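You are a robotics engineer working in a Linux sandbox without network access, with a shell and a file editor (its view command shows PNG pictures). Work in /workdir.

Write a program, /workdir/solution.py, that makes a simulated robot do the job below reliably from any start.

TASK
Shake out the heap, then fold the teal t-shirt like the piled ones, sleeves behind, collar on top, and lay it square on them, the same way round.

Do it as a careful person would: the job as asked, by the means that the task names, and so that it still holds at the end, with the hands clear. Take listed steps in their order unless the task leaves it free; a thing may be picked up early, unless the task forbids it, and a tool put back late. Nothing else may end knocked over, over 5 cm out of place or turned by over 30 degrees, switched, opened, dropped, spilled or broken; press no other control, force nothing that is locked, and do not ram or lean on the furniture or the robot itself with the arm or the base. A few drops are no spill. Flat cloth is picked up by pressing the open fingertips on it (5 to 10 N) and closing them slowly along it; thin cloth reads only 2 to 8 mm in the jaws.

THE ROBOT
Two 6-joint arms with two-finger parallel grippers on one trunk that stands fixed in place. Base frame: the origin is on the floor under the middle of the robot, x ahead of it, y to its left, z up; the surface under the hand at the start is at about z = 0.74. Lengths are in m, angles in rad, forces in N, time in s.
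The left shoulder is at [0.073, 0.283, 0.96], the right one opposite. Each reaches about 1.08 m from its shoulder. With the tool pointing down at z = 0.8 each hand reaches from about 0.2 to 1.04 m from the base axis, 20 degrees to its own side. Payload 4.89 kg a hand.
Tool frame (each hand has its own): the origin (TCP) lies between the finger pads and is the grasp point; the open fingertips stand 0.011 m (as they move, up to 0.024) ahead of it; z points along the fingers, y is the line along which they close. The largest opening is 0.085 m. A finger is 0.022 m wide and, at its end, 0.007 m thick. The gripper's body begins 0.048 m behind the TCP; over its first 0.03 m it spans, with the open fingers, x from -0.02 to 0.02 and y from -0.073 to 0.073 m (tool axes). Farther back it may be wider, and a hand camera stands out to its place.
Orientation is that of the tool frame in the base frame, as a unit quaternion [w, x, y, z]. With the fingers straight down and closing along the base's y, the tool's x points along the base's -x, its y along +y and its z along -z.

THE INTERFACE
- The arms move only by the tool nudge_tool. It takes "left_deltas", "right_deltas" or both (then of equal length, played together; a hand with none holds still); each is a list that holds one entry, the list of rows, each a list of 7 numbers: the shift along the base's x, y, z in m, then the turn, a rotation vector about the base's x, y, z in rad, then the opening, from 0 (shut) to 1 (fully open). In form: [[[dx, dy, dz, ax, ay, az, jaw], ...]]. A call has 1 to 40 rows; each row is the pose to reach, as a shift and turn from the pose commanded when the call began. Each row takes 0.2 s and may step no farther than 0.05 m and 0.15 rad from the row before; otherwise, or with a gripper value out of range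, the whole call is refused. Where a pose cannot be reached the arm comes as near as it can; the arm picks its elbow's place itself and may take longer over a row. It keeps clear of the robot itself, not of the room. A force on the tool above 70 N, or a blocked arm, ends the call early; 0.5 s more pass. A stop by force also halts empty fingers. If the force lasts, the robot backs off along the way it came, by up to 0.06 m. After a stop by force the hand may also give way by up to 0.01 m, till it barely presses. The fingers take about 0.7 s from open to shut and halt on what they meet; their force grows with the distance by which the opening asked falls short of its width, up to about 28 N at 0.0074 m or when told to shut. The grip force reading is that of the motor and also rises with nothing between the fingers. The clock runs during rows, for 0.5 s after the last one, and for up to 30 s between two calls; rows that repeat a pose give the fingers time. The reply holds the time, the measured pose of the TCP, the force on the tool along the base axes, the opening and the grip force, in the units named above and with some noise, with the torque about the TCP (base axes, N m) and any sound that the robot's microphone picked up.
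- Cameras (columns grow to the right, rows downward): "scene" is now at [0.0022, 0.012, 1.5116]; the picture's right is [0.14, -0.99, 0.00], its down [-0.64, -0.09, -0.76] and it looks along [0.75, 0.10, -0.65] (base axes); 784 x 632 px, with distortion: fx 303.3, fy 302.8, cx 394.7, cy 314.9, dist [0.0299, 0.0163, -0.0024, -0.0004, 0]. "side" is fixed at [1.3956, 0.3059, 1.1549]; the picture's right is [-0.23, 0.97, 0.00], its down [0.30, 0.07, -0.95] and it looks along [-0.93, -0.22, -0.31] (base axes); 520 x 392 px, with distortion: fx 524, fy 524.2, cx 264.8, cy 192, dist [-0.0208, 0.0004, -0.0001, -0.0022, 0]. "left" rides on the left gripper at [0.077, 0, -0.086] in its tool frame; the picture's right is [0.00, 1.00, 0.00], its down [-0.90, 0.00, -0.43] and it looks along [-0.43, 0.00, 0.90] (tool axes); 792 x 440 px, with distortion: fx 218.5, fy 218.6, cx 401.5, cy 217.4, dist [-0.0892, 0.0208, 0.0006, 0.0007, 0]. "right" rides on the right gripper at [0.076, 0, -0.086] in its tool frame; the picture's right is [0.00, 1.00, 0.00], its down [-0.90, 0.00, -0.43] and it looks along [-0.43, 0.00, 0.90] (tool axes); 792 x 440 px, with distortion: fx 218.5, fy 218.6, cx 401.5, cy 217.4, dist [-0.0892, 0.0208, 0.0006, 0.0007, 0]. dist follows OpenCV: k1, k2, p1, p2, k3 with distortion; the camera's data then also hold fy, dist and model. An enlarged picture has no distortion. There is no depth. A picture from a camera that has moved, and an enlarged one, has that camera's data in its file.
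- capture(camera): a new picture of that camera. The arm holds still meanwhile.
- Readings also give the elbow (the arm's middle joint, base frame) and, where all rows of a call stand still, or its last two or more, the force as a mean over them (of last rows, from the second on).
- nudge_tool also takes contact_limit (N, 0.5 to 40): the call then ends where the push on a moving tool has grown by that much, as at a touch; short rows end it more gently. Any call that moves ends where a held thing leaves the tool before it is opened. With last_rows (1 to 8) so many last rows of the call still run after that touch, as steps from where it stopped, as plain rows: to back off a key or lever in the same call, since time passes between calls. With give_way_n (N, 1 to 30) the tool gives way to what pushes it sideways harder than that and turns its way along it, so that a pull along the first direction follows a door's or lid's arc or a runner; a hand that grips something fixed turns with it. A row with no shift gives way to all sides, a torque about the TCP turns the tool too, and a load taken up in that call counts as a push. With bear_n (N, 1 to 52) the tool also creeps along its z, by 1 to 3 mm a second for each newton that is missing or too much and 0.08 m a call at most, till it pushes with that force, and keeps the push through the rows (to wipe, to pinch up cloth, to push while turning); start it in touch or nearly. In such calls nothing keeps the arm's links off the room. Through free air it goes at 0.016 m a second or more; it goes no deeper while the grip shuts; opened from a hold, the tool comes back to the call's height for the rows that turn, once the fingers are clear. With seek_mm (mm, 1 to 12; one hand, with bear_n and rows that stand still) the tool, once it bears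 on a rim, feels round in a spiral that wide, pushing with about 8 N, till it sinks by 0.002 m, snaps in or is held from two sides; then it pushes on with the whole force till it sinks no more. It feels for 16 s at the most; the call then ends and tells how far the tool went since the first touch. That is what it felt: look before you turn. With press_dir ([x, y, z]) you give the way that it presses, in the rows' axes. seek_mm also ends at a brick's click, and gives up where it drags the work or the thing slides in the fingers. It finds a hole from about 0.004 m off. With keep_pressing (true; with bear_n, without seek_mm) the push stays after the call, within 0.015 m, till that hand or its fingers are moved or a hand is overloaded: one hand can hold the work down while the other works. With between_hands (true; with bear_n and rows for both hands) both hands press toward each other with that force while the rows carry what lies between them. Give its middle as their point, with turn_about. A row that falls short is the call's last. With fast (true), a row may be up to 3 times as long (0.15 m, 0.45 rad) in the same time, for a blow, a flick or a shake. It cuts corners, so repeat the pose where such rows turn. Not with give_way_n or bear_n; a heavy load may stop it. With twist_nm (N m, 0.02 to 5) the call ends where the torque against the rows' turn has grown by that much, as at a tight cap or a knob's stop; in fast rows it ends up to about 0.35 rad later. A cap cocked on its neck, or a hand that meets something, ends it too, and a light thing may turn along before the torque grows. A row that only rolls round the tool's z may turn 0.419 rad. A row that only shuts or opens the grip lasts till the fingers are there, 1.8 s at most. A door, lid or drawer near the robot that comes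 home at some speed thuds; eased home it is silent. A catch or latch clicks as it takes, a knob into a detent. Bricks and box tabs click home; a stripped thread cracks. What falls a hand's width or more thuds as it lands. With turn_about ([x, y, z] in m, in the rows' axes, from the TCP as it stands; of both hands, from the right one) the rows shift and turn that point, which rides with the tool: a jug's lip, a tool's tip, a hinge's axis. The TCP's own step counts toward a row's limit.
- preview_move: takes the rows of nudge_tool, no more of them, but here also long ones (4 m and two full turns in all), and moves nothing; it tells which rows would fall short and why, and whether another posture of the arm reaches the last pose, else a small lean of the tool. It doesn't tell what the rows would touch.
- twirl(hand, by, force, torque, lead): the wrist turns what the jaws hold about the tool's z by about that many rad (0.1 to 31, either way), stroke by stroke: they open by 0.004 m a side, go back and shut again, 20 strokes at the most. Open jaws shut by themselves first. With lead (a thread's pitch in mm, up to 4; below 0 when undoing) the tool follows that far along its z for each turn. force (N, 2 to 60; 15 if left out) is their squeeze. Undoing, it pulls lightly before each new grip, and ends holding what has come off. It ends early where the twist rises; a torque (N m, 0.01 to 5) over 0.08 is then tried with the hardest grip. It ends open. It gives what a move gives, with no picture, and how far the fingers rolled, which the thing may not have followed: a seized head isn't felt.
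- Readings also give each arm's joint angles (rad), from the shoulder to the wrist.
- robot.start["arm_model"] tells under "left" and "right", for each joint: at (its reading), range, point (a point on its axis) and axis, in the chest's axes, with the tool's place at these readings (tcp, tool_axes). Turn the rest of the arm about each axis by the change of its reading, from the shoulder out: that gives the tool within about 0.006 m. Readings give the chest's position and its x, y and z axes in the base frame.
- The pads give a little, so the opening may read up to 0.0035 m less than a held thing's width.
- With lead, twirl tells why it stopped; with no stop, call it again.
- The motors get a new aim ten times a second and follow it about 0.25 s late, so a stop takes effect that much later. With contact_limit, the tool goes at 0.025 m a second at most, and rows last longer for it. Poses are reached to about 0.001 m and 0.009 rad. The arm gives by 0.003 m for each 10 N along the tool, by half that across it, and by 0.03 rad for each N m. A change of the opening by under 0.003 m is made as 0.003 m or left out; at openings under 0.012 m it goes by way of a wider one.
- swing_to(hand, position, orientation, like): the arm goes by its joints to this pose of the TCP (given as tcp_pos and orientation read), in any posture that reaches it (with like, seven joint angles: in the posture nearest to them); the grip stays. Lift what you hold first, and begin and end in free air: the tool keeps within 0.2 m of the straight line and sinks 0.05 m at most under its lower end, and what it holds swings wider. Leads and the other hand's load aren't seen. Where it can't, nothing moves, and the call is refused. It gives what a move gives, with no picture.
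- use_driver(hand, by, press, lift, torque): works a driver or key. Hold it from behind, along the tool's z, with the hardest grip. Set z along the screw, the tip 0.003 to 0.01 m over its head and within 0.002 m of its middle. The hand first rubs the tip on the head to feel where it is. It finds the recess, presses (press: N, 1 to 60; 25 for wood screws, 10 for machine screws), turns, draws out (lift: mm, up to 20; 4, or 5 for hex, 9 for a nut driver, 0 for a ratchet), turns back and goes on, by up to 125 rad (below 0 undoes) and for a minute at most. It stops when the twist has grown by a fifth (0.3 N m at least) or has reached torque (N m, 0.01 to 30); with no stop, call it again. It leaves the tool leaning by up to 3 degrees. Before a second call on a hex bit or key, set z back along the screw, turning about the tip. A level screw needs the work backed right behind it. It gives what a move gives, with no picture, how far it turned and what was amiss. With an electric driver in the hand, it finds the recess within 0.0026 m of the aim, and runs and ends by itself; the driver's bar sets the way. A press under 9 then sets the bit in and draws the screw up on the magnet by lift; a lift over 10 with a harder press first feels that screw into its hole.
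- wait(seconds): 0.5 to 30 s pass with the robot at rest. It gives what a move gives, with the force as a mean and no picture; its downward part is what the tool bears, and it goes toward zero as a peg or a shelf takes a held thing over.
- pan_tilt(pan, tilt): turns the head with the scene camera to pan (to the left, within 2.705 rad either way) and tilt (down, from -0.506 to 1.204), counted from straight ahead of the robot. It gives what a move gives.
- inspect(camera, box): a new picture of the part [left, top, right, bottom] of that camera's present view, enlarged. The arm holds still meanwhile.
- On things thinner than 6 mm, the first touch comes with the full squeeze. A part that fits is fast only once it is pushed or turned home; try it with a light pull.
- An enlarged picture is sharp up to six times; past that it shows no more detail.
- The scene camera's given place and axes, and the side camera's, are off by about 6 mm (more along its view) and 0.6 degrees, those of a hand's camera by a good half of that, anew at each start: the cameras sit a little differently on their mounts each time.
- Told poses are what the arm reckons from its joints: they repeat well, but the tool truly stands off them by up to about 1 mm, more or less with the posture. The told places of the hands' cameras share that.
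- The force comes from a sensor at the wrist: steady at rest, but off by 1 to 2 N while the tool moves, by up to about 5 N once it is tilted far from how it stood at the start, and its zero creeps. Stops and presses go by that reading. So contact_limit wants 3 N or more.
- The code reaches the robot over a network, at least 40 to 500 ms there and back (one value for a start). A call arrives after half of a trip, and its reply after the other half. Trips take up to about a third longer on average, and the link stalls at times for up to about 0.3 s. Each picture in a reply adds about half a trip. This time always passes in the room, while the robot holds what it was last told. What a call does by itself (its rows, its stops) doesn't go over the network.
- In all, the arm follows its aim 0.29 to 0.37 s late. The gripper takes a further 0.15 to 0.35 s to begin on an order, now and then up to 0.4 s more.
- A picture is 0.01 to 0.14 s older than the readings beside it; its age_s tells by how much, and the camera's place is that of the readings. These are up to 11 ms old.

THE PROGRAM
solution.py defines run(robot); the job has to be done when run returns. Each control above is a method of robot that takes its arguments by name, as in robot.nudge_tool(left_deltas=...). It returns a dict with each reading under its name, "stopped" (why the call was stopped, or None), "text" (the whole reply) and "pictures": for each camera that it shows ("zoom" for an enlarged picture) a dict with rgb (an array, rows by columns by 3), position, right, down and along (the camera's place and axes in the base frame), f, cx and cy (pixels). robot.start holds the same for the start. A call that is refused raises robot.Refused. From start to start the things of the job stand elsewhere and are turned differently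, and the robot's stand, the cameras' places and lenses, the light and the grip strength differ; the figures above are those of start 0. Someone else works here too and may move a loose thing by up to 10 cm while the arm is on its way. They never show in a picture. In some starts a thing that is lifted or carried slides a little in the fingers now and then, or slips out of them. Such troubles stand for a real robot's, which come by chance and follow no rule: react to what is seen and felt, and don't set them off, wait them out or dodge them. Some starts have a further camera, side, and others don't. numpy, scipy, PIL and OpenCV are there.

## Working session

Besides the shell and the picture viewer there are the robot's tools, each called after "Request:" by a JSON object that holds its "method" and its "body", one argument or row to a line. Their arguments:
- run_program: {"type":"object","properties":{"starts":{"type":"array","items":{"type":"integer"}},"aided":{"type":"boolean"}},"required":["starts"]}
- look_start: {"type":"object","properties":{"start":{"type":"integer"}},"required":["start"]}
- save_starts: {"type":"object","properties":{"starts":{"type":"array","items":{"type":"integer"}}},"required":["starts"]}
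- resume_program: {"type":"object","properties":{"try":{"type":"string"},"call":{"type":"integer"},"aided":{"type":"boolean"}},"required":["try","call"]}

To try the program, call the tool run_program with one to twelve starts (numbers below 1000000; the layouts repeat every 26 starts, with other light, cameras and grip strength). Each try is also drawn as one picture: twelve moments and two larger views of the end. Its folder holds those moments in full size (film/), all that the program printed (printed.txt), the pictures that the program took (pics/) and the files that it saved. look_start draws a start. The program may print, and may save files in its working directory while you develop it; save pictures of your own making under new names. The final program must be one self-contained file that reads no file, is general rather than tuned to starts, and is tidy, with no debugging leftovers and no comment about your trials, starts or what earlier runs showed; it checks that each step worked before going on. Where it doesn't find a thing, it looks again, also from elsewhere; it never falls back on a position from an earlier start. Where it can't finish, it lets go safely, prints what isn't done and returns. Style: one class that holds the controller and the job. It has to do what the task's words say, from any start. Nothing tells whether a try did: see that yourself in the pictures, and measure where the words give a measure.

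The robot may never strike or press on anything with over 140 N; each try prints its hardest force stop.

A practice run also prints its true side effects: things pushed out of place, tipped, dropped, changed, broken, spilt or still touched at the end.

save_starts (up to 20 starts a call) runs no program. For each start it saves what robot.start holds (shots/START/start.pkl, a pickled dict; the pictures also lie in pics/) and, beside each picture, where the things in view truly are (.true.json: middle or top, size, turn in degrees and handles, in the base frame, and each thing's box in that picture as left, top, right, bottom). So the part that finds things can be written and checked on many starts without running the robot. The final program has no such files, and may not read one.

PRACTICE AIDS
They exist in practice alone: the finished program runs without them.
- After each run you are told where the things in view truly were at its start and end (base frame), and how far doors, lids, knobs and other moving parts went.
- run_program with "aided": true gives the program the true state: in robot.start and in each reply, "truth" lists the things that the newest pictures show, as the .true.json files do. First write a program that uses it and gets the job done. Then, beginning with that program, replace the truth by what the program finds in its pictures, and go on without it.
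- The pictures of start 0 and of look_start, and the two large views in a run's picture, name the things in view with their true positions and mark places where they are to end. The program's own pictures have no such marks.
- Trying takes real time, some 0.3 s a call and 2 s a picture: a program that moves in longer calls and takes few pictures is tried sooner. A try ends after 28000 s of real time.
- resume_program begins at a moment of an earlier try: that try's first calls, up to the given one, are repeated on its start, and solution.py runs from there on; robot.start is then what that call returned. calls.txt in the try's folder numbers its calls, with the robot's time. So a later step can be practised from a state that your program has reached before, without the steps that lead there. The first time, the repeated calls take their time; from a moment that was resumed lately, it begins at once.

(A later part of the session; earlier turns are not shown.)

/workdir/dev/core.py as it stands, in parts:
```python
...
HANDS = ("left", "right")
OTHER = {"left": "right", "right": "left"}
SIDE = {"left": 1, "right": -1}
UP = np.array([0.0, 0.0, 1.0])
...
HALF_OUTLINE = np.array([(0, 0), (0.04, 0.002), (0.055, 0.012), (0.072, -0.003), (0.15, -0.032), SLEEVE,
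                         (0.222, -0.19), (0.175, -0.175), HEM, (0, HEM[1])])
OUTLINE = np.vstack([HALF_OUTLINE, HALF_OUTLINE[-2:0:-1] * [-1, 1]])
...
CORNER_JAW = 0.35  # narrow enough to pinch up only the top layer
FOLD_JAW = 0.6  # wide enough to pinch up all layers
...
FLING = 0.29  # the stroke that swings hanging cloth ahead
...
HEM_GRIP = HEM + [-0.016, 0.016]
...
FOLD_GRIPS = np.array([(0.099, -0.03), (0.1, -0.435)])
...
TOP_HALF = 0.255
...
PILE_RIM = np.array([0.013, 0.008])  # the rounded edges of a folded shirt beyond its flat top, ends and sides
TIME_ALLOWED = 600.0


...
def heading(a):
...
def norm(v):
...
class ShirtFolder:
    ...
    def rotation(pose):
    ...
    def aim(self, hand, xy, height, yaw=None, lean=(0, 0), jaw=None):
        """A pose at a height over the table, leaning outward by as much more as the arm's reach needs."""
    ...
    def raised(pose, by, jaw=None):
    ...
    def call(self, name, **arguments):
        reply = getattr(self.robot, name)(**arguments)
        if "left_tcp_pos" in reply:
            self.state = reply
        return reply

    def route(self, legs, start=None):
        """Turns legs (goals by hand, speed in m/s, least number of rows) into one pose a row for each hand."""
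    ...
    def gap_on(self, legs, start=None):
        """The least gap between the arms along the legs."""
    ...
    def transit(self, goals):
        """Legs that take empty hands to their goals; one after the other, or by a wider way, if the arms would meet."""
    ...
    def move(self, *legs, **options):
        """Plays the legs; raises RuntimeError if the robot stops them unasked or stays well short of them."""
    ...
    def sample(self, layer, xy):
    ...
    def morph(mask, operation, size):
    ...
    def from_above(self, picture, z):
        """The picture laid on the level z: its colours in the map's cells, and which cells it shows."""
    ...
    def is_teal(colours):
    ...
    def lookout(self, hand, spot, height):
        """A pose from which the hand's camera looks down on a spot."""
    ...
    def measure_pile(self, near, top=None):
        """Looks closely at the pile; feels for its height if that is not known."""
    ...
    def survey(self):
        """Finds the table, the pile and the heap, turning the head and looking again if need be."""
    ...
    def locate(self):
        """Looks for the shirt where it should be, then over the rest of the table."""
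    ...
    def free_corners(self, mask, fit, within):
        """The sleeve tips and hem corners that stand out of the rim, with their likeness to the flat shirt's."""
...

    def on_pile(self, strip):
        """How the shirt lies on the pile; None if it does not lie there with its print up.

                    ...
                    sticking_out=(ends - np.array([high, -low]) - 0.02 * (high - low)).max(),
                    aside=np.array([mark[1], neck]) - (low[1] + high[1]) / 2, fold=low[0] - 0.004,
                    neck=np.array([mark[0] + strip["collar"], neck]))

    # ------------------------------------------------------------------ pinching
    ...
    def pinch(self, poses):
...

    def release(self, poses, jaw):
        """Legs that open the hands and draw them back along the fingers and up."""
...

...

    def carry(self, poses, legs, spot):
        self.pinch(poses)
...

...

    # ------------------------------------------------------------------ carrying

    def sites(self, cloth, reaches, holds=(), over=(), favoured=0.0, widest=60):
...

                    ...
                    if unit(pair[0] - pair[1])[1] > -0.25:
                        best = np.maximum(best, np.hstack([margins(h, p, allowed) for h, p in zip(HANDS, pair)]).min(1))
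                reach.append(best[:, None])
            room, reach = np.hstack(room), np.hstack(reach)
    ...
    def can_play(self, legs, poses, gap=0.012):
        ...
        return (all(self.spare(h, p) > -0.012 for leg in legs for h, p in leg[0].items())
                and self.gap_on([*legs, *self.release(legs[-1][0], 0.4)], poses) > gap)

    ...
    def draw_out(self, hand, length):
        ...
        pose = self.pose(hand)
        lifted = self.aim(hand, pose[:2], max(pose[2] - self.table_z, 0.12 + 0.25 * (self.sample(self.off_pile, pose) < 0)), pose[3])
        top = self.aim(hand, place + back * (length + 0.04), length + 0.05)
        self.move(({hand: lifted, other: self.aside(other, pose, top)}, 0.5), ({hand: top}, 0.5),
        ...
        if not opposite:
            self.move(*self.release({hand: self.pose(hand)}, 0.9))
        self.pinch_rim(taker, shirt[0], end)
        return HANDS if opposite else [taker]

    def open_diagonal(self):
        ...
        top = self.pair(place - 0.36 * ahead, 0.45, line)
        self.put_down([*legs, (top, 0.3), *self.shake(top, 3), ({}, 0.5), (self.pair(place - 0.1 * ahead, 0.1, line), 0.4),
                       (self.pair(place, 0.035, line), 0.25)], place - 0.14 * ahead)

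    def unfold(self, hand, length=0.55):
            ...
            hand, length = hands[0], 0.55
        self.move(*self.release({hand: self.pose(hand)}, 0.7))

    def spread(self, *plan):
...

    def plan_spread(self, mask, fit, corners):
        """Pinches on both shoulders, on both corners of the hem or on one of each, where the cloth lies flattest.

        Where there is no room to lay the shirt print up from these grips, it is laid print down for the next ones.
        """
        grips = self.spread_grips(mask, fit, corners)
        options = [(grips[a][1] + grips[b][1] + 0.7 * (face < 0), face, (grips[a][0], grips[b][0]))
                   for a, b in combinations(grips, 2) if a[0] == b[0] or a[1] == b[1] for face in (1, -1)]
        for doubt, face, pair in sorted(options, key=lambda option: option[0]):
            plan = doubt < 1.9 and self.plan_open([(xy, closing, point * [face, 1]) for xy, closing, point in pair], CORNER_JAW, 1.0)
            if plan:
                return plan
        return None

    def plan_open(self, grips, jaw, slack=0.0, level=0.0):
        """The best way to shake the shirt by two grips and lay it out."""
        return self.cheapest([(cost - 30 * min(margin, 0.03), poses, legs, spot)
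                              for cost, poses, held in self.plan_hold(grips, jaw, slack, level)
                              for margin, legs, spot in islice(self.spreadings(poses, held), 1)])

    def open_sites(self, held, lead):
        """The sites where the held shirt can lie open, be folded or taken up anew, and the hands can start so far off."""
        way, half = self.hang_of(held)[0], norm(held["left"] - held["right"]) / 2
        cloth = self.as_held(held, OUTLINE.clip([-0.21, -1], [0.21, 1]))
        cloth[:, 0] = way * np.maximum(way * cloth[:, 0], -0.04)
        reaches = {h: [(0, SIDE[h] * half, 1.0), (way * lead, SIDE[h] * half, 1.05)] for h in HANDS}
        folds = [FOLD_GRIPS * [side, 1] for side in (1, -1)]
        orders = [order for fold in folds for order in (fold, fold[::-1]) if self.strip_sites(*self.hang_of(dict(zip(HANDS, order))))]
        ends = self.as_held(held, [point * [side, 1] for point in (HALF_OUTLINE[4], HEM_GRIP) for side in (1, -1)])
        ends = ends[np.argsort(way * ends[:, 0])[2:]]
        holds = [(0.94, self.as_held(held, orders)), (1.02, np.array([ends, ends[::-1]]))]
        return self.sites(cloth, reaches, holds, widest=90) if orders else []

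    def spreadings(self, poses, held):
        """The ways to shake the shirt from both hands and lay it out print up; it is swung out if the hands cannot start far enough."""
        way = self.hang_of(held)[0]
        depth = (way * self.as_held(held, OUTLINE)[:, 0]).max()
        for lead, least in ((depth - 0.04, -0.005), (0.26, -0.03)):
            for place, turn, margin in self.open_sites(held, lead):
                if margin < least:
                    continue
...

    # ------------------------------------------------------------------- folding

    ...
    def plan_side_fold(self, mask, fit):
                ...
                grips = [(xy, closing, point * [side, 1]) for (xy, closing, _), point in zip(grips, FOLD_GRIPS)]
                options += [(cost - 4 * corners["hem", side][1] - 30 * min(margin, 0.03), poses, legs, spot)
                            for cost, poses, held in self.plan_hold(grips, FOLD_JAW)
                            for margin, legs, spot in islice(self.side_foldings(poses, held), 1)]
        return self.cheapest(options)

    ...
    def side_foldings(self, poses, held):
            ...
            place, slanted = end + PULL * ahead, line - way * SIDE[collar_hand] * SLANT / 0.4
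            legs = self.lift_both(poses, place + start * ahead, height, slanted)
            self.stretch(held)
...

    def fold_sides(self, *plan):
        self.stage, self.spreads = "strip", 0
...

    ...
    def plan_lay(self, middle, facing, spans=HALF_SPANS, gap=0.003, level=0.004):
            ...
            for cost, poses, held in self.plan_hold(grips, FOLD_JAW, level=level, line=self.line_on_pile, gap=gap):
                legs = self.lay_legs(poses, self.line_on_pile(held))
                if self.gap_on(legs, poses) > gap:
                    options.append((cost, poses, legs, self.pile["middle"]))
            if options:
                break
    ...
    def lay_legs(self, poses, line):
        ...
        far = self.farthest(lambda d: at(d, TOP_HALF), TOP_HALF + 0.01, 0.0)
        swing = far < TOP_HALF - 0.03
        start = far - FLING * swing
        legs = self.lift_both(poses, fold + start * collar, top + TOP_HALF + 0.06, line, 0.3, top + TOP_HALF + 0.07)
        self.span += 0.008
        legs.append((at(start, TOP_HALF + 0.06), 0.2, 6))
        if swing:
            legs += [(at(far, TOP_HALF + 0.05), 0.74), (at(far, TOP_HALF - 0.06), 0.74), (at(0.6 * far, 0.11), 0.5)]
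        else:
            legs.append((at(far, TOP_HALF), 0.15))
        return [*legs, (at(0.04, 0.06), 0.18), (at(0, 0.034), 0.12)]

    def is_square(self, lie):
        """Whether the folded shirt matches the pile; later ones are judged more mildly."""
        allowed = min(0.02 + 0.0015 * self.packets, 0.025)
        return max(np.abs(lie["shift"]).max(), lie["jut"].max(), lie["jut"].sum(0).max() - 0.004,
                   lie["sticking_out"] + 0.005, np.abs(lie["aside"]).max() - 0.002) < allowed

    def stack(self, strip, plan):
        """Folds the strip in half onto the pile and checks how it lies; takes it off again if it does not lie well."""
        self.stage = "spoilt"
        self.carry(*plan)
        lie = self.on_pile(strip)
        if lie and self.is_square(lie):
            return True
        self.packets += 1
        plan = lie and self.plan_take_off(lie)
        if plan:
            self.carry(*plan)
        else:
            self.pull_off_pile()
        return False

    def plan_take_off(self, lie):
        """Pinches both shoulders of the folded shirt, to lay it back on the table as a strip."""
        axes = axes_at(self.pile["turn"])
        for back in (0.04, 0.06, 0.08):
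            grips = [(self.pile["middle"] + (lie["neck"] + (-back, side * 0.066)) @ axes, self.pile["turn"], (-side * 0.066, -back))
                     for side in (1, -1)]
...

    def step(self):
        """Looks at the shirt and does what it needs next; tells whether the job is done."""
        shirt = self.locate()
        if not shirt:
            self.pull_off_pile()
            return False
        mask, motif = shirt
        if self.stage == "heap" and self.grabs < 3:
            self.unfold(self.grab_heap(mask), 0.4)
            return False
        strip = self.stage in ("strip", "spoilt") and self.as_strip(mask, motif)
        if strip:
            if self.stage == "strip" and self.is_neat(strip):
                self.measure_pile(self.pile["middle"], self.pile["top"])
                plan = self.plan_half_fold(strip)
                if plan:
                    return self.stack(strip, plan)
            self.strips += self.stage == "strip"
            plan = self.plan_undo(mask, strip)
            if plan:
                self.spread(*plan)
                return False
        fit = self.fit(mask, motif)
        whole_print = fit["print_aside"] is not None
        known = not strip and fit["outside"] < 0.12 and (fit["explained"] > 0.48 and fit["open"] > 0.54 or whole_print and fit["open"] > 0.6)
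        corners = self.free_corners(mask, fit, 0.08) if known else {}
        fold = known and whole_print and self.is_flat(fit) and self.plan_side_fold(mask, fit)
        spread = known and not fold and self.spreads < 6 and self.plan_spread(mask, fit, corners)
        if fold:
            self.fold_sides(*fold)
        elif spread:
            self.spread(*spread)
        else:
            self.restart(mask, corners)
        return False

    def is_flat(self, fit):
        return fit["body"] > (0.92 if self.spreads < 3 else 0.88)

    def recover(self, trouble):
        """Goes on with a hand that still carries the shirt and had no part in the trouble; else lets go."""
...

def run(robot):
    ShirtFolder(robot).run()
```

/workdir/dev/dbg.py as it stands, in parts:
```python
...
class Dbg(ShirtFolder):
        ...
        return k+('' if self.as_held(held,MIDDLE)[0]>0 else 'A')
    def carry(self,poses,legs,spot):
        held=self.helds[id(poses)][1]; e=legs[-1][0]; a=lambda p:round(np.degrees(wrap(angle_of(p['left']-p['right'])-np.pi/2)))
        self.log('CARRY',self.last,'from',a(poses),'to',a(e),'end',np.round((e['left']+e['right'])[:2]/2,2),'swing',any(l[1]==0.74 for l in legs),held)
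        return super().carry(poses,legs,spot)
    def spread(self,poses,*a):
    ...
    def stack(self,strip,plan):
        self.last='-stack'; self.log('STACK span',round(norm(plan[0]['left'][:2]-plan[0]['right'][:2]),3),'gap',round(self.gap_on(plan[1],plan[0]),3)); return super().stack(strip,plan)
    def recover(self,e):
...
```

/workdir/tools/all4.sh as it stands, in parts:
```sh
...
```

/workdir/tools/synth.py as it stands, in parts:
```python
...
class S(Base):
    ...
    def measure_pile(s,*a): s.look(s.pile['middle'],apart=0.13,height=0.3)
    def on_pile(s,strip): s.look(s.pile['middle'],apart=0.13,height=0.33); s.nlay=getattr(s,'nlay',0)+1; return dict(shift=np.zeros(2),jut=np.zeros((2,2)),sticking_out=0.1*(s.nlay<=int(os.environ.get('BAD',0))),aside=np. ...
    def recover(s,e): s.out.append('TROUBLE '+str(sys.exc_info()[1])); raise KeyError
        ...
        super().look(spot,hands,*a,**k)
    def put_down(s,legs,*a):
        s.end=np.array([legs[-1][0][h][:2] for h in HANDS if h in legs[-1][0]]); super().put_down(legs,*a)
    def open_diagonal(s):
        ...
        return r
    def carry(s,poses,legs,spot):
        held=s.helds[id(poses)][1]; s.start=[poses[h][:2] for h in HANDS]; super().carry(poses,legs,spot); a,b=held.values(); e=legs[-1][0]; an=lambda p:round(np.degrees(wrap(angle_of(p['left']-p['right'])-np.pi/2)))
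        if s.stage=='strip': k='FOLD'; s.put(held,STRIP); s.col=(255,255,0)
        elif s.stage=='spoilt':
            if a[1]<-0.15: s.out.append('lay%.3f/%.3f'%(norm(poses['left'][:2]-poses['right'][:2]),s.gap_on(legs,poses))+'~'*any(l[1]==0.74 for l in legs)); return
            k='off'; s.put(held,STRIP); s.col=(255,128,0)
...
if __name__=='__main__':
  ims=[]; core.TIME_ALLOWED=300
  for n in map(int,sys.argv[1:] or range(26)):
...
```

View /workdir/view/a.png

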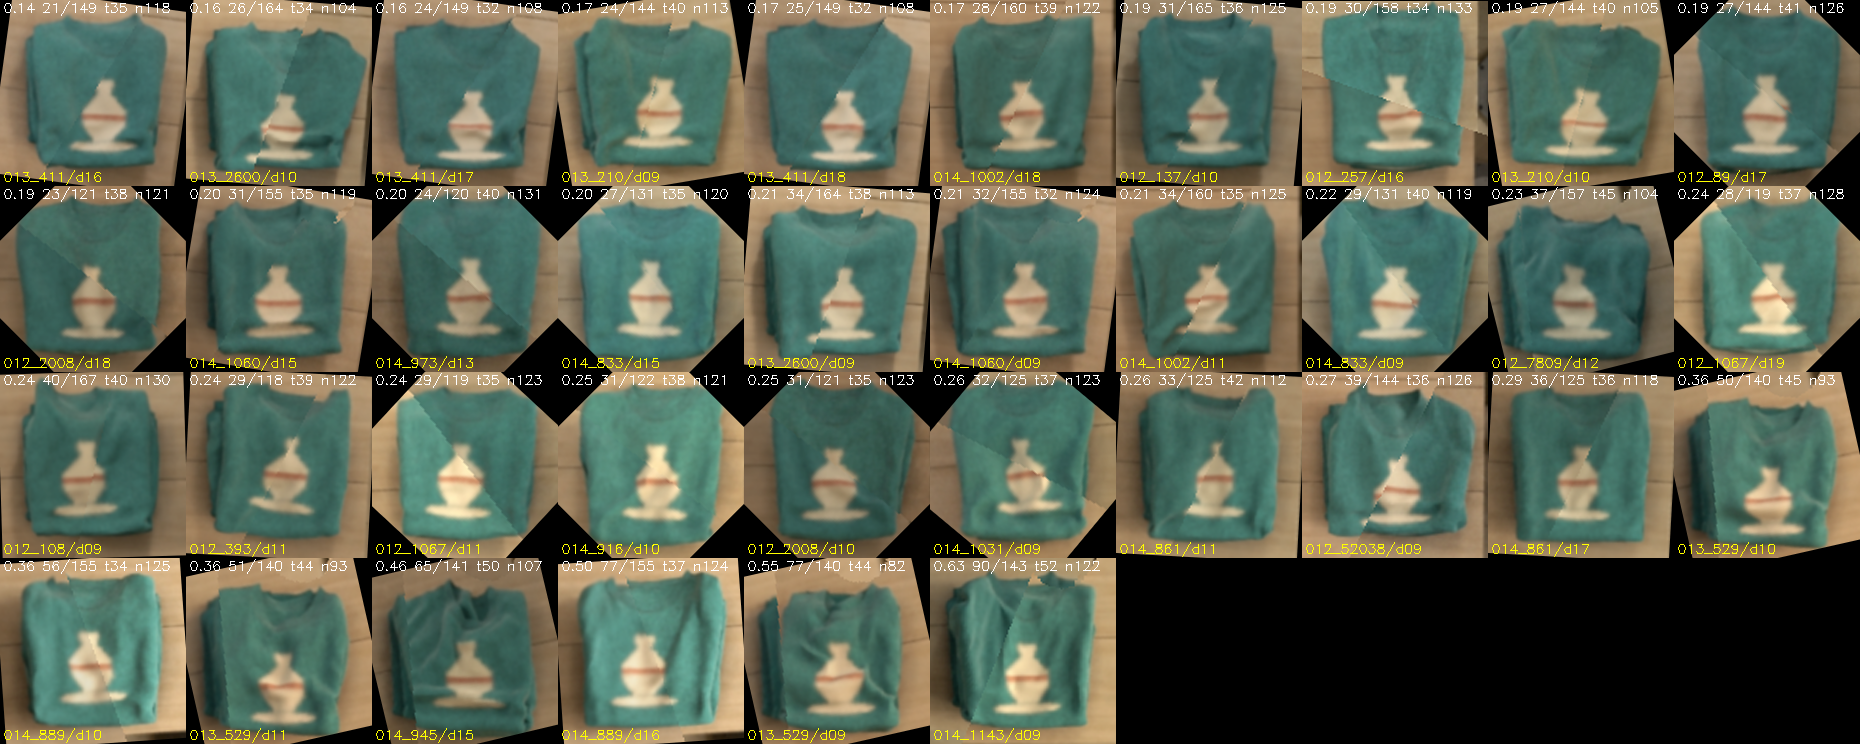

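```bash
cd /workdir/dev; cp core.py core_014.py; python3 - <<'EOF'
s=open('core.py').read()
def rep(a,b,n=1):
    global s
    assert s.count(a)==n,(s.count(a),a)
    s=s.replace(a,b)
def between(a,b,new):
    global s
    i=s.index(a); j=s.index(b,i); s=s[:i]+new+s[j:]
rep('''TIME_ALLOWED = 600.0
''','''TIME_ALLOWED = 1000.0
TIME_TO_REFOLD = 250.0
''')
rep('''        reply = getattr(self.robot, name)(**arguments)
        if "left_tcp_pos" in reply:''','''        try:
            reply = getattr(self.robot, name)(**arguments)
        except self.robot.Refused:
            self.state = self.robot.wait(seconds=0.5)
            raise
        if "left_tcp_pos" in reply:''')
between('    def release(self, poses, jaw):','    def carry(','''    def release(self, poses, jaw=0.4):
        """Legs that open the hands and draw them back along the fingers."""
        opened = {h: self.raised(p, 0.004 + 0.04 * jaw * np.sin(norm(p[4:6])), jaw) for h, p in poses.items()}
        eased = {h: self.raised(p, 0.004) for h, p in opened.items()}
        back = {h: p - np.r_[0.045 * (self.rotation(p).apply(UP) - 0.5 * UP), 0, 0, 0, 0] for h, p in eased.items()}
        return [(opened, 0.1, 2), (eased, 0.1, 2), (back, 0.25)]

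    def drop(self, hand):
        pose = self.pose(hand)
        self.move(*self.release({hand: pose}, 0.9), ({hand: self.raised(pose, 0.13, 0.9)}, 0.5))

    def put_down(self, lifting, laying, spot):
        """Plays legs that lift the cloth and legs that lay it round a spot, checking that it comes along, and lets go."""
        for legs in (lifting, laying):
            self.move(*legs)
            self.check_grip(HANDS)
        self.spot, self.crease = spot, [pose[:2] for pose in laying[-1][0].values()]
        self.move(*self.release(laying[-1][0]))

''')
between('    def carry(','    # ------------------------------------------------------------------ carrying','''    def carry(self, poses, *way):
        self.pinch(poses)
        self.check_grip(HANDS)
        self.put_down(*way)

    def let_go(self):
        """Lowers what the hands hold, opens them and takes them out of the way, as far as each of these goes."""
        lowered = {h: self.raised(self.pose(h), min(self.table_z + 0.12 - self.pose(h)[2], 0)) for h in HANDS if self.holds(h)}
        homes = {h: self.lookout(h, self.arms[h]["base"][:2] + [0.5, 0], 0.35) for h in HANDS}
        if lowered:
            with suppress(*self.troubles):
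                self.move((lowered, 0.3))
        with suppress(*self.troubles):
            self.move(*self.release({h: self.pose(h) for h in HANDS}))
        with suppress(*self.troubles):
            self.move(*self.transit(homes))
        for hand, home in homes.items():
            with suppress(*self.troubles):
                self.call("swing_to", hand=hand, position=home[:3].tolist(),
                          orientation=np.roll(self.rotation(home).as_quat(), 1).tolist(),
                          like=list(self.robot.start[hand + "_joint angles"]))

''')
rep('''                        best = np.maximum(best, np.hstack([margins(h, p, allowed) for h, p in zip(HANDS, pair)]).min(1))
''','''                        free = np.minimum(self.sample(self.off_pile, places + pair) - 0.02, self.sample(self.table, places + pair))
                        best = np.maximum(best, np.hstack([2 * free, *(margins(h, p, allowed) for h, p in zip(HANDS, pair))]).min(1))
''')
rep("self.gap_on([*legs, *self.release(legs[-1][0], 0.4)], poses)","self.gap_on([*legs, *self.release(legs[-1][0])], poses)")
rep('''        lifted = self.aim(hand, pose[:2], max(pose[2] - self.table_z, 0.12 + 0.25 * (self.sample(self.off_pile, pose) < 0)), pose[3])
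''','''        height = max(pose[2] - self.table_z, 0.12 + 0.25 * (self.sample(self.off_pile, pose) < 0))
        lifted = self.aim(hand, pose[:2], height, pose[3], pose[4:6])
''')
rep("            self.move(*self.release({hand: self.pose(hand)}, 0.9))\n","            self.drop(hand)\n")
rep("        self.move(*self.release({hand: self.pose(hand)}, 0.7))\n","        self.drop(hand)\n")
rep('''        self.put_down([*legs, (top, 0.3), *self.shake(top, 3), ({}, 0.5), (self.pair(place - 0.1 * ahead, 0.1, line), 0.4),
                       (self.pair(place, 0.035, line), 0.25)], place - 0.14 * ahead)
''','''        self.put_down([*legs, (top, 0.3), *self.shake(top, 3)],
                      [(self.pair(place - 0.1 * ahead, 0.1, line), 0.4), (self.pair(place, 0.035, line), 0.25)], place - 0.14 * ahead)
''')
between('    def plan_spread(','    # ------------------------------------------------------------------- folding','''    def plan_spread(self, mask, fit, corners):
        """Pinches on both shoulders, on both corners of the hem or on one of each, where the cloth lies flattest.

        A shirt that lies print down is best opened first and turned over afterwards. It is never turned over
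        by its shoulders, for that folds the collar down.
        """
        grips = self.spread_grips(mask, fit, corners)
        turning = 0.6 * (not fit["front"] and fit["body"] < 0.9)
        options = []
        for a, b in combinations(grips, 2):
            pair, doubt = (grips[a][0], grips[b][0]), grips[a][1] + grips[b][1]
            if a[0] == b[0] == "shoulder" and not fit["front"]:
                options.append((doubt, [(xy, closing, point * [-1, 1]) for xy, closing, point in pair], False))
            elif a[0] == b[0] or a[1] == b[1]:
                options += [(doubt + turning, pair, True), (doubt + turning + 0.5, pair, False)]
        for doubt, pair, foldable in sorted(options, key=lambda option: option[0]):
            plan = doubt < 2.0 and self.plan_open(pair, CORNER_JAW, 1.0, foldable=foldable)
            if plan:
                return plan
        return None

    def plan_open(self, grips, jaw, slack=0.0, level=0.0, foldable=False):
        """The best way to shake the shirt by two grips and lay it out; if asked, so that it can be folded from there."""
        return self.cheapest([(cost - 30 * min(margin, 0.03), poses, *way)
                              for cost, poses, held in self.plan_hold(grips, jaw, slack, level)
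                              for margin, *way in islice(self.spreadings(poses, held, foldable), 1)])

    def open_sites(self, held, lead, foldable):
        """The sites where the held shirt can lie open and be taken up anew, and the hands can start so far off."""
        way, half = self.hang_of(held)[0], norm(held["left"] - held["right"]) / 2
        cloth = self.as_held(held, OUTLINE.clip([-0.21, -1], [0.21, 1]))
        cloth[:, 0] = way * np.maximum(way * cloth[:, 0], -0.04)
        reaches = {h: [(0, SIDE[h] * half, 1.0), (way * lead, SIDE[h] * half, 1.05)] for h in HANDS}
        ends = self.as_held(held, [point * [side, 1] for point in (HALF_OUTLINE[4], HEM_GRIP) for side in (1, -1)])
        ends = ends[np.argsort(way * ends[:, 0])[2:]]
        holds = [(1.02 if foldable else 0.98, np.array([ends, ends[::-1]]))]
        if foldable:
            folds = [(FOLD_GRIPS * [side, 1])[::order] for side in (1, -1) for order in (1, -1)]
            folds = [fold for fold in folds if self.strip_sites(*self.hang_of(dict(zip(HANDS, fold))))]
            if not folds:
                return []
            holds.append((0.94, self.as_held(held, folds)))
        return self.sites(cloth, reaches, holds, widest=90)

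    def spreadings(self, poses, held, foldable):
        """The ways to shake the shirt from both hands and lay it out; it is swung out if the hands cannot start far enough."""
        way = self.hang_of(held)[0]
        depth = (way * self.as_held(held, OUTLINE)[:, 0]).max()
        for lead, least in ((depth - 0.04, -0.005), (0.26, -0.035)):
            for place, turn, margin in self.open_sites(held, lead, foldable):
                if margin < least:
                    continue
                ahead, line = way * heading(turn), turn + np.pi / 2
                self.take_both(poses)

                def at(distance, height):
                    return self.pair(place + distance * ahead, height, line)

                far = self.farthest(lambda d: at(d, depth + 0.07), depth + 0.04, 0.03)
                if far < lead - 0.02 or foldable and not self.can_fold(held, place, turn):
                    continue
                swing = far < depth - 0.06
                start = far - FLING * swing
                lifting = self.lift_both(poses, place + start * ahead, depth + 0.05, line, first=0.04 + 3 * (poses["left"][2] - self.table_z))
                self.stretch(held)
                top = at(start, depth + 0.1)
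                lifting += [(top, 0.3), *self.shake(top, 2), ({}, 0.5)]
                if swing:
                    laying = [(at(far, depth + 0.07), 0.74), (at(0.3 * far, 0.17), 0.74)]
                else:
                    laying = [(at(far, depth + 0.05), 0.4), (at(0.1, 0.11), 0.4)]
                laying.append((self.pair(place, 0.035, line), 0.3))
                if self.can_play(lifting + laying, poses):
                    yield margin - 0.1 * (depth - far), lifting, laying, place + 0.2 * ahead

''')
rep('''                options += [(cost - 4 * corners["hem", side][1] - 30 * min(margin, 0.03), poses, legs, spot)
                            for cost, poses, held in self.plan_hold(grips, FOLD_JAW)
                            for margin, legs, spot in islice(self.side_foldings(poses, held), 1)]
''','''                options += [(cost - 4 * corners["hem", side][1] - 30 * min(margin, 0.03), poses, *way)
                            for cost, poses, held in self.plan_hold(grips, FOLD_JAW)
                            for margin, *way in islice(self.side_foldings(poses, held), 1)]
''')
between('            legs = self.lift_both(poses, place + start * ahead, height, slanted)','    def fold_sides(','''            lifting = self.lift_both(poses, place + start * ahead, height, slanted)
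            self.stretch(held)
            top = self.pair(place + start * ahead, height, slanted)
            lifting += [(top, 0.3), *self.shake(top, 1, 0.04)]
            arc = [(self.pair(place + a * far * ahead, z * width + 0.02 * (1 - z), line, z * taper), 0.18)
                   for a, z in ((0.52, 0.76), (0.24, 0.47), (0.08, 0.21))]
            laying = [({}, 0.5, 3), (self.pair(place + far * ahead, width, slanted, taper), 0.18), ({}, 0.1), *arc,
                      (self.pair(place, 0.034, line), 0.12), (self.pair(end, 0.032, line), 0.08)]
            if self.can_play(lifting + laying, poses):
                yield margin, lifting, laying, place + grip * ahead

''')
rep('''                legs = self.lay_legs(poses, self.line_on_pile(held))
                if self.gap_on(legs, poses) > gap:
                    options.append((cost, poses, legs, self.pile["middle"]))
''','''                lifting, laying = self.lay_legs(poses, self.line_on_pile(held))
                if self.gap_on(lifting + laying, poses) > gap:
                    options.append((cost, poses, lifting, laying, self.pile["middle"]))
''')
between('        swing = far < TOP_HALF - 0.03','    def plan_take_off(','''        swing = far < TOP_HALF - 0.03
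        start, high = far - FLING * swing, TOP_HALF + 0.06
        lifting = self.lift_both(poses, fold + start * collar, top + high, line, 0.3, top + high + 0.01)
        self.span += 0.008
        lifting.append((at(start, high), 0.2, 2))
        if swing:
            laying = [(at(far, high), 0.74), ({}, 0.74), (at(far, high - 0.145), 0.74), (at(0.8 * far, 0.08), 0.74)]
        else:
            laying = [(at(far, TOP_HALF), 0.15)]
        return lifting, [({}, 0.5), *laying, (at(0.04, 0.06), 0.18), (at(0, 0.034), 0.12)]

    def is_square(self, lie):
        """Whether the folded shirt is smooth and matches the pile; later ones are judged more mildly."""
        allowed = min(0.02 + 0.0015 * self.packets, 0.025)
        return lie["wrinkles"] < 0.05 + 0.015 * self.packets and allowed > max(
            np.abs(lie["shift"]).max(), lie["jut"].max(), lie["jut"].sum(0).max() - 0.004,
            lie["sticking_out"] + 0.005, np.abs(lie["aside"]).max() - 0.002)

    def stack(self, strip, plan):
        """Folds the strip in half onto the pile and checks it; if it does not lie well, takes it off while there is time."""
        self.stage = "spoilt"
        self.carry(*plan)
        lie = self.on_pile(strip)
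        if lie and self.is_square(lie):
            return "The t-shirt is shaken out, folded and lies on the pile."
        if lie and self.state["clock"] > TIME_ALLOWED - TIME_TO_REFOLD:
            return "Not done: the t-shirt lies folded on the pile, but not neatly, and the time is up."
        self.packets += 1
        plan = lie and self.plan_take_off(lie)
        if plan:
            self.pinch(plan[0])
            if all(map(self.holds, HANDS)):
                return self.put_down(*plan[1:])
            self.move(*self.release({h: self.pose(h) for h in HANDS}))
        return self.pull_off_pile()

''')
rep("        for back in (0.04, 0.06, 0.08):","        for back in (0.06, 0.08):")
rep('''                    aside=np.array([mark[1], neck]) - (low[1] + high[1]) / 2, fold=low[0] - 0.004,
                    neck=np.array([mark[0] + strip["collar"], neck]))
''','''                    aside=np.array([mark[1], neck]) - (low[1] + high[1]) / 2, neck=np.array([mark[0] + strip["collar"], neck]),
                    wrinkles=self.wrinkles((self.off_pile < -0.025) & ((self.cells - pile["middle"]) @ axes[0] > -0.02), pile["top"] + 0.02))
''')
rep('''    def on_pile(self, strip):''','''    def wrinkles(self, region, z):
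        """How much the shading of the teal cloth varies over short distances in a region."""
        ripples = []
        for hand in HANDS:
            colours, seen = self.from_above(self.pictures[hand], z)
            cloth = self.morph(seen & self.is_teal(colours), cv2.MORPH_ERODE, 5)
            layers = np.dstack([np.log(colours[..., 1] + 5) * cloth, cloth])
            fine, coarse = (cv2.GaussianBlur(layers, (0, 0), blur)[self.morph(cloth, cv2.MORPH_ERODE, 3) & region] for blur in (0.8, 4))
            ripples += list(fine[:, 0] / fine[:, 1] - coarse[:, 0] / coarse[:, 1])
        return np.std(ripples) if ripples else np.inf

    def on_pile(self, strip):''')
between('    def step(self):','def run(robot):','''    def step(self):
        """Looks at the shirt and does what it needs next; gives the closing words once the job is at its end."""
        shirt = self.locate()
        if not shirt:
            return self.pull_off_pile()
        mask, motif = shirt
        if self.stage == "heap" and self.grabs < 3:
            return self.unfold(self.grab_heap(mask), 0.4)
        strip = self.stage in ("strip", "spoilt") and self.as_strip(mask, motif)
        if strip:
            if self.stage == "strip" and self.is_neat(strip):
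                self.measure_pile(self.pile["middle"], self.pile["top"])
                plan = self.plan_half_fold(strip)
                if plan:
                    return self.stack(strip, plan)
            self.strips += self.stage == "strip"
            plan = self.plan_undo(mask, strip)
            if plan:
                return self.spread(*plan)
        fit = self.fit(mask, motif)
        if strip or not self.is_known(fit):
            return self.restart(mask, {})
        plan = self.is_flat(fit) and self.plan_side_fold(mask, fit)
        if plan:
            return self.fold_sides(*plan)
        corners = self.free_corners(mask, fit, 0.08)
        plan = self.spreads < 6 and self.plan_spread(mask, fit, corners)
        return self.spread(*plan) if plan else self.restart(mask, corners)

    @staticmethod
    def is_known(fit):
        """Whether enough of the shirt lies open to tell its parts."""
        least = 0.54 if fit["explained"] > 0.48 else 0.6 if fit["print_aside"] is not None else 0.75
        return fit["outside"] < 0.12 and fit["open"] > least

    def is_flat(self, fit):
        return fit["print_aside"] is not None and fit["body"] > (0.945 if self.spreads < 3 else 0.9)

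    def recover(self, trouble):
        """Goes on with a hand that still carries the shirt and had no part in the trouble; else lets go."""
        self.crease = None
        for hand in HANDS:
            if self.holds(hand) and self.pose(hand)[2] > self.table_z + 0.15 and f"{hand} hand" not in str(trouble):
                with suppress(*self.troubles):
                    self.move(({OTHER[hand]: self.raised(self.pose(OTHER[hand]), 0.004, 0.7)}, 0.1, 4))
                    return self.unfold(hand)
                break
        self.let_go()

    def run(self):
        setbacks, trouble = 0, None
        while self.state["clock"] < TIME_ALLOWED and setbacks < 8:
            try:
                if self.pile is None:
                    self.survey()
                outcome = self.step()
                if outcome:
                    return print(outcome)
                setbacks = 0
            except self.troubles as error:
                setbacks, trouble = setbacks + 1, error
                self.recover(error)
        self.let_go()
        print(f"Not done: the t-shirt does not lie folded on the pile ({trouble if setbacks else 'the time is up'}).")


''')
open('core.py','w').write(s)
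d=open('dbg.py').read()
d=d.replace('''    def carry(self,poses,legs,spot):
        held=self.helds[id(poses)][1]; e=legs[-1][0];''','''    def carry(self,poses,lifting,legs,spot):
        held=self.helds[id(poses)][1]; e=legs[-1][0];''').replace("return super().carry(poses,legs,spot)","return super().carry(poses,lifting,legs,spot)")
d=d.replace("self.gap_on(plan[1],plan[0])","self.gap_on(plan[1]+plan[2],plan[0])")
open('dbg.py','w').write(d)
t=open('../tools/synth.py').read()
t=t.replace("def put_down(s,legs,*a):","def put_down(s,lifting,legs,*a):").replace("super().put_down(legs,*a)","super().put_down(lifting,legs,*a)\n        if getattr(s,'offheld',None): s.put(s.offheld,STRIP); s.col=(255,128,0); s.out.append('off'); s.offheld=None\n    def plan_take_off(s,lie):\n        r=super().plan_take_off(lie); s.offheld=r and s.helds[id(r[0])][1]; return r")
t=t.replace("def carry(s,poses,legs,spot):","def carry(s,poses,lifting,legs,spot):").replace("super().carry(poses,legs,spot)","super().carry(poses,lifting,legs,spot)").replace("s.gap_on(legs,poses)","s.gap_on(lifting+legs,poses)").replace("fold=-0.11,","wrinkles=0.02,").replace("core.TIME_ALLOWED=300","core.TIME_ALLOWED=300; core.TIME_TO_REFOLD=0")
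open('../tools/synth.py','w').write(t)
EOF
cd ../tools; bash all4.sh 0 1 5 6 9 11 17 23 | cut -c1-260
```

```text
0 92 cpu3 diag sh(38,-70) FOLD(20,-10) lay0.121/0.018
1 93 cpu3 diag sh(38,-40) FOLD(50,-10) <<pinch reach 0.001 clear 0.009 L778>> <<put_down reach 0.007 clear 0.009 L826>> lay0.134/0.009
5 110 cpu4 diag sh(38,-40) hemA(-40,10) FOLDA(-80,10) lay0.122/0.013
6 94 cpu2 diag sh(38,-50) FOLD(40,-20) lay0.118/0.034
9 92 cpu7 diag sh(38,-20) FOLD(70,-20) lay0.122/0.018~
11 94 cpu2 diag sh(36,-60) FOLD(30,-20) <<pinch reach 0.002 clear 0.006 L778>> <<pinch reach 0.010 clear 0.005 L785>> lay0.117/0.029
17 118 cpu2 diag RESTART diag sh(-38,-60) FOLD(30,-20) lay0.118/0.037
Not done: the t-shirt does not lie folded on the pile (the time is up).
23 316 cpu17 diag sh(27,40) hemA(39,40) sh(40,40) hemA(39,40) sh(40,40) hemA(39,40) RESTART diag sh(-49,40) hemA(39,40) sh(40,40) hemA(39,40) sh(40,40) hemA(39,40) RESTART diag sh(27,40) hemA(39,40) sh(40,40)
(396, 1890, 3)
0 91 cpu2 diag sh(-38,-70) FOLD(20,-10) lay0.121/0.018
1 92 cpu2 diag sh(-38,-40) FOLD(50,-10) <<pinch reach 0.001 clear 0.009 L778>> <<put_down reach 0.007 clear 0.009 L826>> lay0.134/0.009
5 109 cpu3 diag sh(-38,-40) hemA(-40,10) FOLDA(-80,10) lay0.122/0.013
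6 92 cpu2 diag sh(-38,-50) FOLD(40,-20) lay0.118/0.034
9 92 cpu6 diag sh(-38,-20) FOLD(70,-20) lay0.122/0.018~
11 93 cpu3 diag sh(-38,-60) FOLD(30,-20) <<pinch reach 0.002 clear 0.006 L778>> <<pinch reach 0.010 clear 0.005 L785>> lay0.117/0.029
17 92 cpu3 diag sh(-38,-60) FOLD(30,-20) lay0.118/0.037
Not done: the t-shirt does not lie folded on the pile (the time is up).
23 317 cpu16 diag sh(-49,40) hemA(39,40) sh(40,40) hemA(39,40) sh(40,40) hemA(39,40) RESTART diag sh(27,40) hemA(39,40) sh(40,40) hemA(39,40) sh(40,40) hemA(39,40) RESTART diag sh(-49,40) hemA(39,40) sh(40,40)
(396, 1890, 3)
0 106 cpu4 diag down: sh(38,-10) hem(-10,-60) FOLD(30,10) lay0.122/0.031
1 104 cpu3 diag down: sh(38,-40) hem(-39,-40) FOLD(50,30) lay0.122/0.024
5 107 cpu3 diag down: sh(38,-40) hem(-40,-60) FOLD(30,20) lay0.122/0.036
6 105 cpu3 diag down: sh(38,-40) hem(-39,-50) FOLD(40,30) lay0.122/0.028
9 107 cpu6 diag down: sh(38,0) hem(0,-80) FOLD(10,20) lay0.122/0.014~
11 119 cpu4 diag down: sh(36,-40) hem(-39,-40) shA(-39,-40) FOLD(50,30) lay0.122/0.022
17 132 cpu4 diag RESTART diag down: sh(-38,10) hem(10,30)~ FOLD(-60,-20) lay0.118/0.037
23 111 cpu3 diag down: sh(27,40) hem(39,60) FOLD(-30,-20) lay0.121/0.025~
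(396, 1890, 3)
0 106 cpu3 diag down: sh(-38,-10) hem(-10,-60) FOLD(30,10) lay0.122/0.031
1 103 cpu3 diag down: sh(-38,-40) hem(-39,-40) FOLD(50,30) lay0.122/0.024
5 106 cpu3 diag down: sh(-38,-40) hem(-40,-60) FOLD(30,20) lay0.122/0.036
6 104 cpu2 diag down: sh(-38,-40) hem(-39,-50) FOLD(40,30) lay0.122/0.028
9 107 cpu6 diag down: sh(-38,0) hem(0,-80) FOLD(10,20) lay0.122/0.014~
11 117 cpu3 diag down: sh(-38,-40) hem(-39,-40) shA(-39,-40) FOLD(50,30) lay0.122/0.022
17 106 cpu4 diag down: sh(-38,10) hem(10,30)~ FOLD(-60,-20) lay0.118/0.037
23 113 cpu4 diag down: sh(-49,40) hem(39,60) FOLD(-30,-20) lay0.121/0.025~
(396, 1890, 3)
```

```bash
cd /workdir; ls; ls dev tools runs | head -150; cat solution.py; wc -l dev/core.py
```

```text
dev
pics
runs
shots
solution.py
start0
tools
view
dev:
__pycache__
base.py
base_old.py
core.py
core_006.py
core_007.py
core_008.py
core_011.py
core_013.py
core_014.py
dbg.py
keys.pkl
layouts.pkl

runs:
003_start19
003_start2
004_start12
004_start13
004_start19
004_start2
004_start22
004_start3
005_start0
005_start1
005_start12
005_start13
005_start19
005_start2
005_start20
005_start22
005_start23
005_start3
005_start5
005_start9
006_start12
006_start14
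006_start15
006_start18
006_start19
006_start20
006_start21
006_start22
006_start24
006_start25
006_start7
006_start8
007_start0
007_start10
007_start13
007_start17
007_start2
007_start20
007_start22
007_start23
007_start35
007_start5
007_start6
007_start9
008_start0
008_start10
008_start11
008_start13
008_start17
008_start2
008_start20
008_start23
008_start35
008_start5
008_start6
008_start9
009_start0
010_start0
011_start0
012_start1067
012_start108
012_start137
012_start2008
012_start257
012_start26016
012_start3137
012_start393
012_start52038
012_start57
012_start7809
012_start89
013_start1323
013_start15614
013_start210
013_start2600
013_start266
013_start305
013_start411
013_start4161
013_start529
013_start78011
013_start797
013_start9365
014_start1002
014_start1031
014_start1060
014_start1115
014_start1143
014_start806
014_start833
014_start861
014_start889
014_start916
014_start945
014_start973

tools:
all4.sh
big.py
cam.py
chain.py
chain2.py
col.py
crop.py
feas.py
lay2.py
layouts.py
meas.py
mock.py
offline.py
ov.py
ov2.py
sheet.py
show.py
story.py
synth.py
t_body.py
t_clear.py
t_corners.py
t_diag.py
t_end.py
t_fit.py
t_grip.py
t_line.py
t_loc.py
t_moved.py
t_neck.py
t_next.py
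t_pack.py
t_pile.py
t_print.py
t_reach.py
t_rough.py
t_sites.py
import sys, os
sys.path.insert(0, '/workdir/dev')
from dbg import *
class Exp(Dbg):
    forced = False
    nvar = 0
    def spread_grips(self, *a):
        core.SLEEVE_ROOTS = ((0.18, 0.15, 0.21), (0.15, 0.18, 0.21))[self.nvar % 2]
        return super().spread_grips(*a)
    def is_square(self, lie):
        ok = super().is_square(lie); self.log('SQUARE', ok)
        if not self.forced and self.state['clock'] < 230:
            self.forced = True
            return False
        return ok
    def stack(self, strip, plan):
        done = super().stack(strip, plan); self.log('RESULT', done)
        return done
def run(robot):
    try:
        d = Exp(robot); d.nvar = which_start(robot) // 26
        core.TIME_ALLOWED = 300
        d.run()
    except Exception:
        open('log.txt', 'a').write(traceback.format_exc()); print(traceback.format_exc()[-600:])
1403 dev/core.py
```

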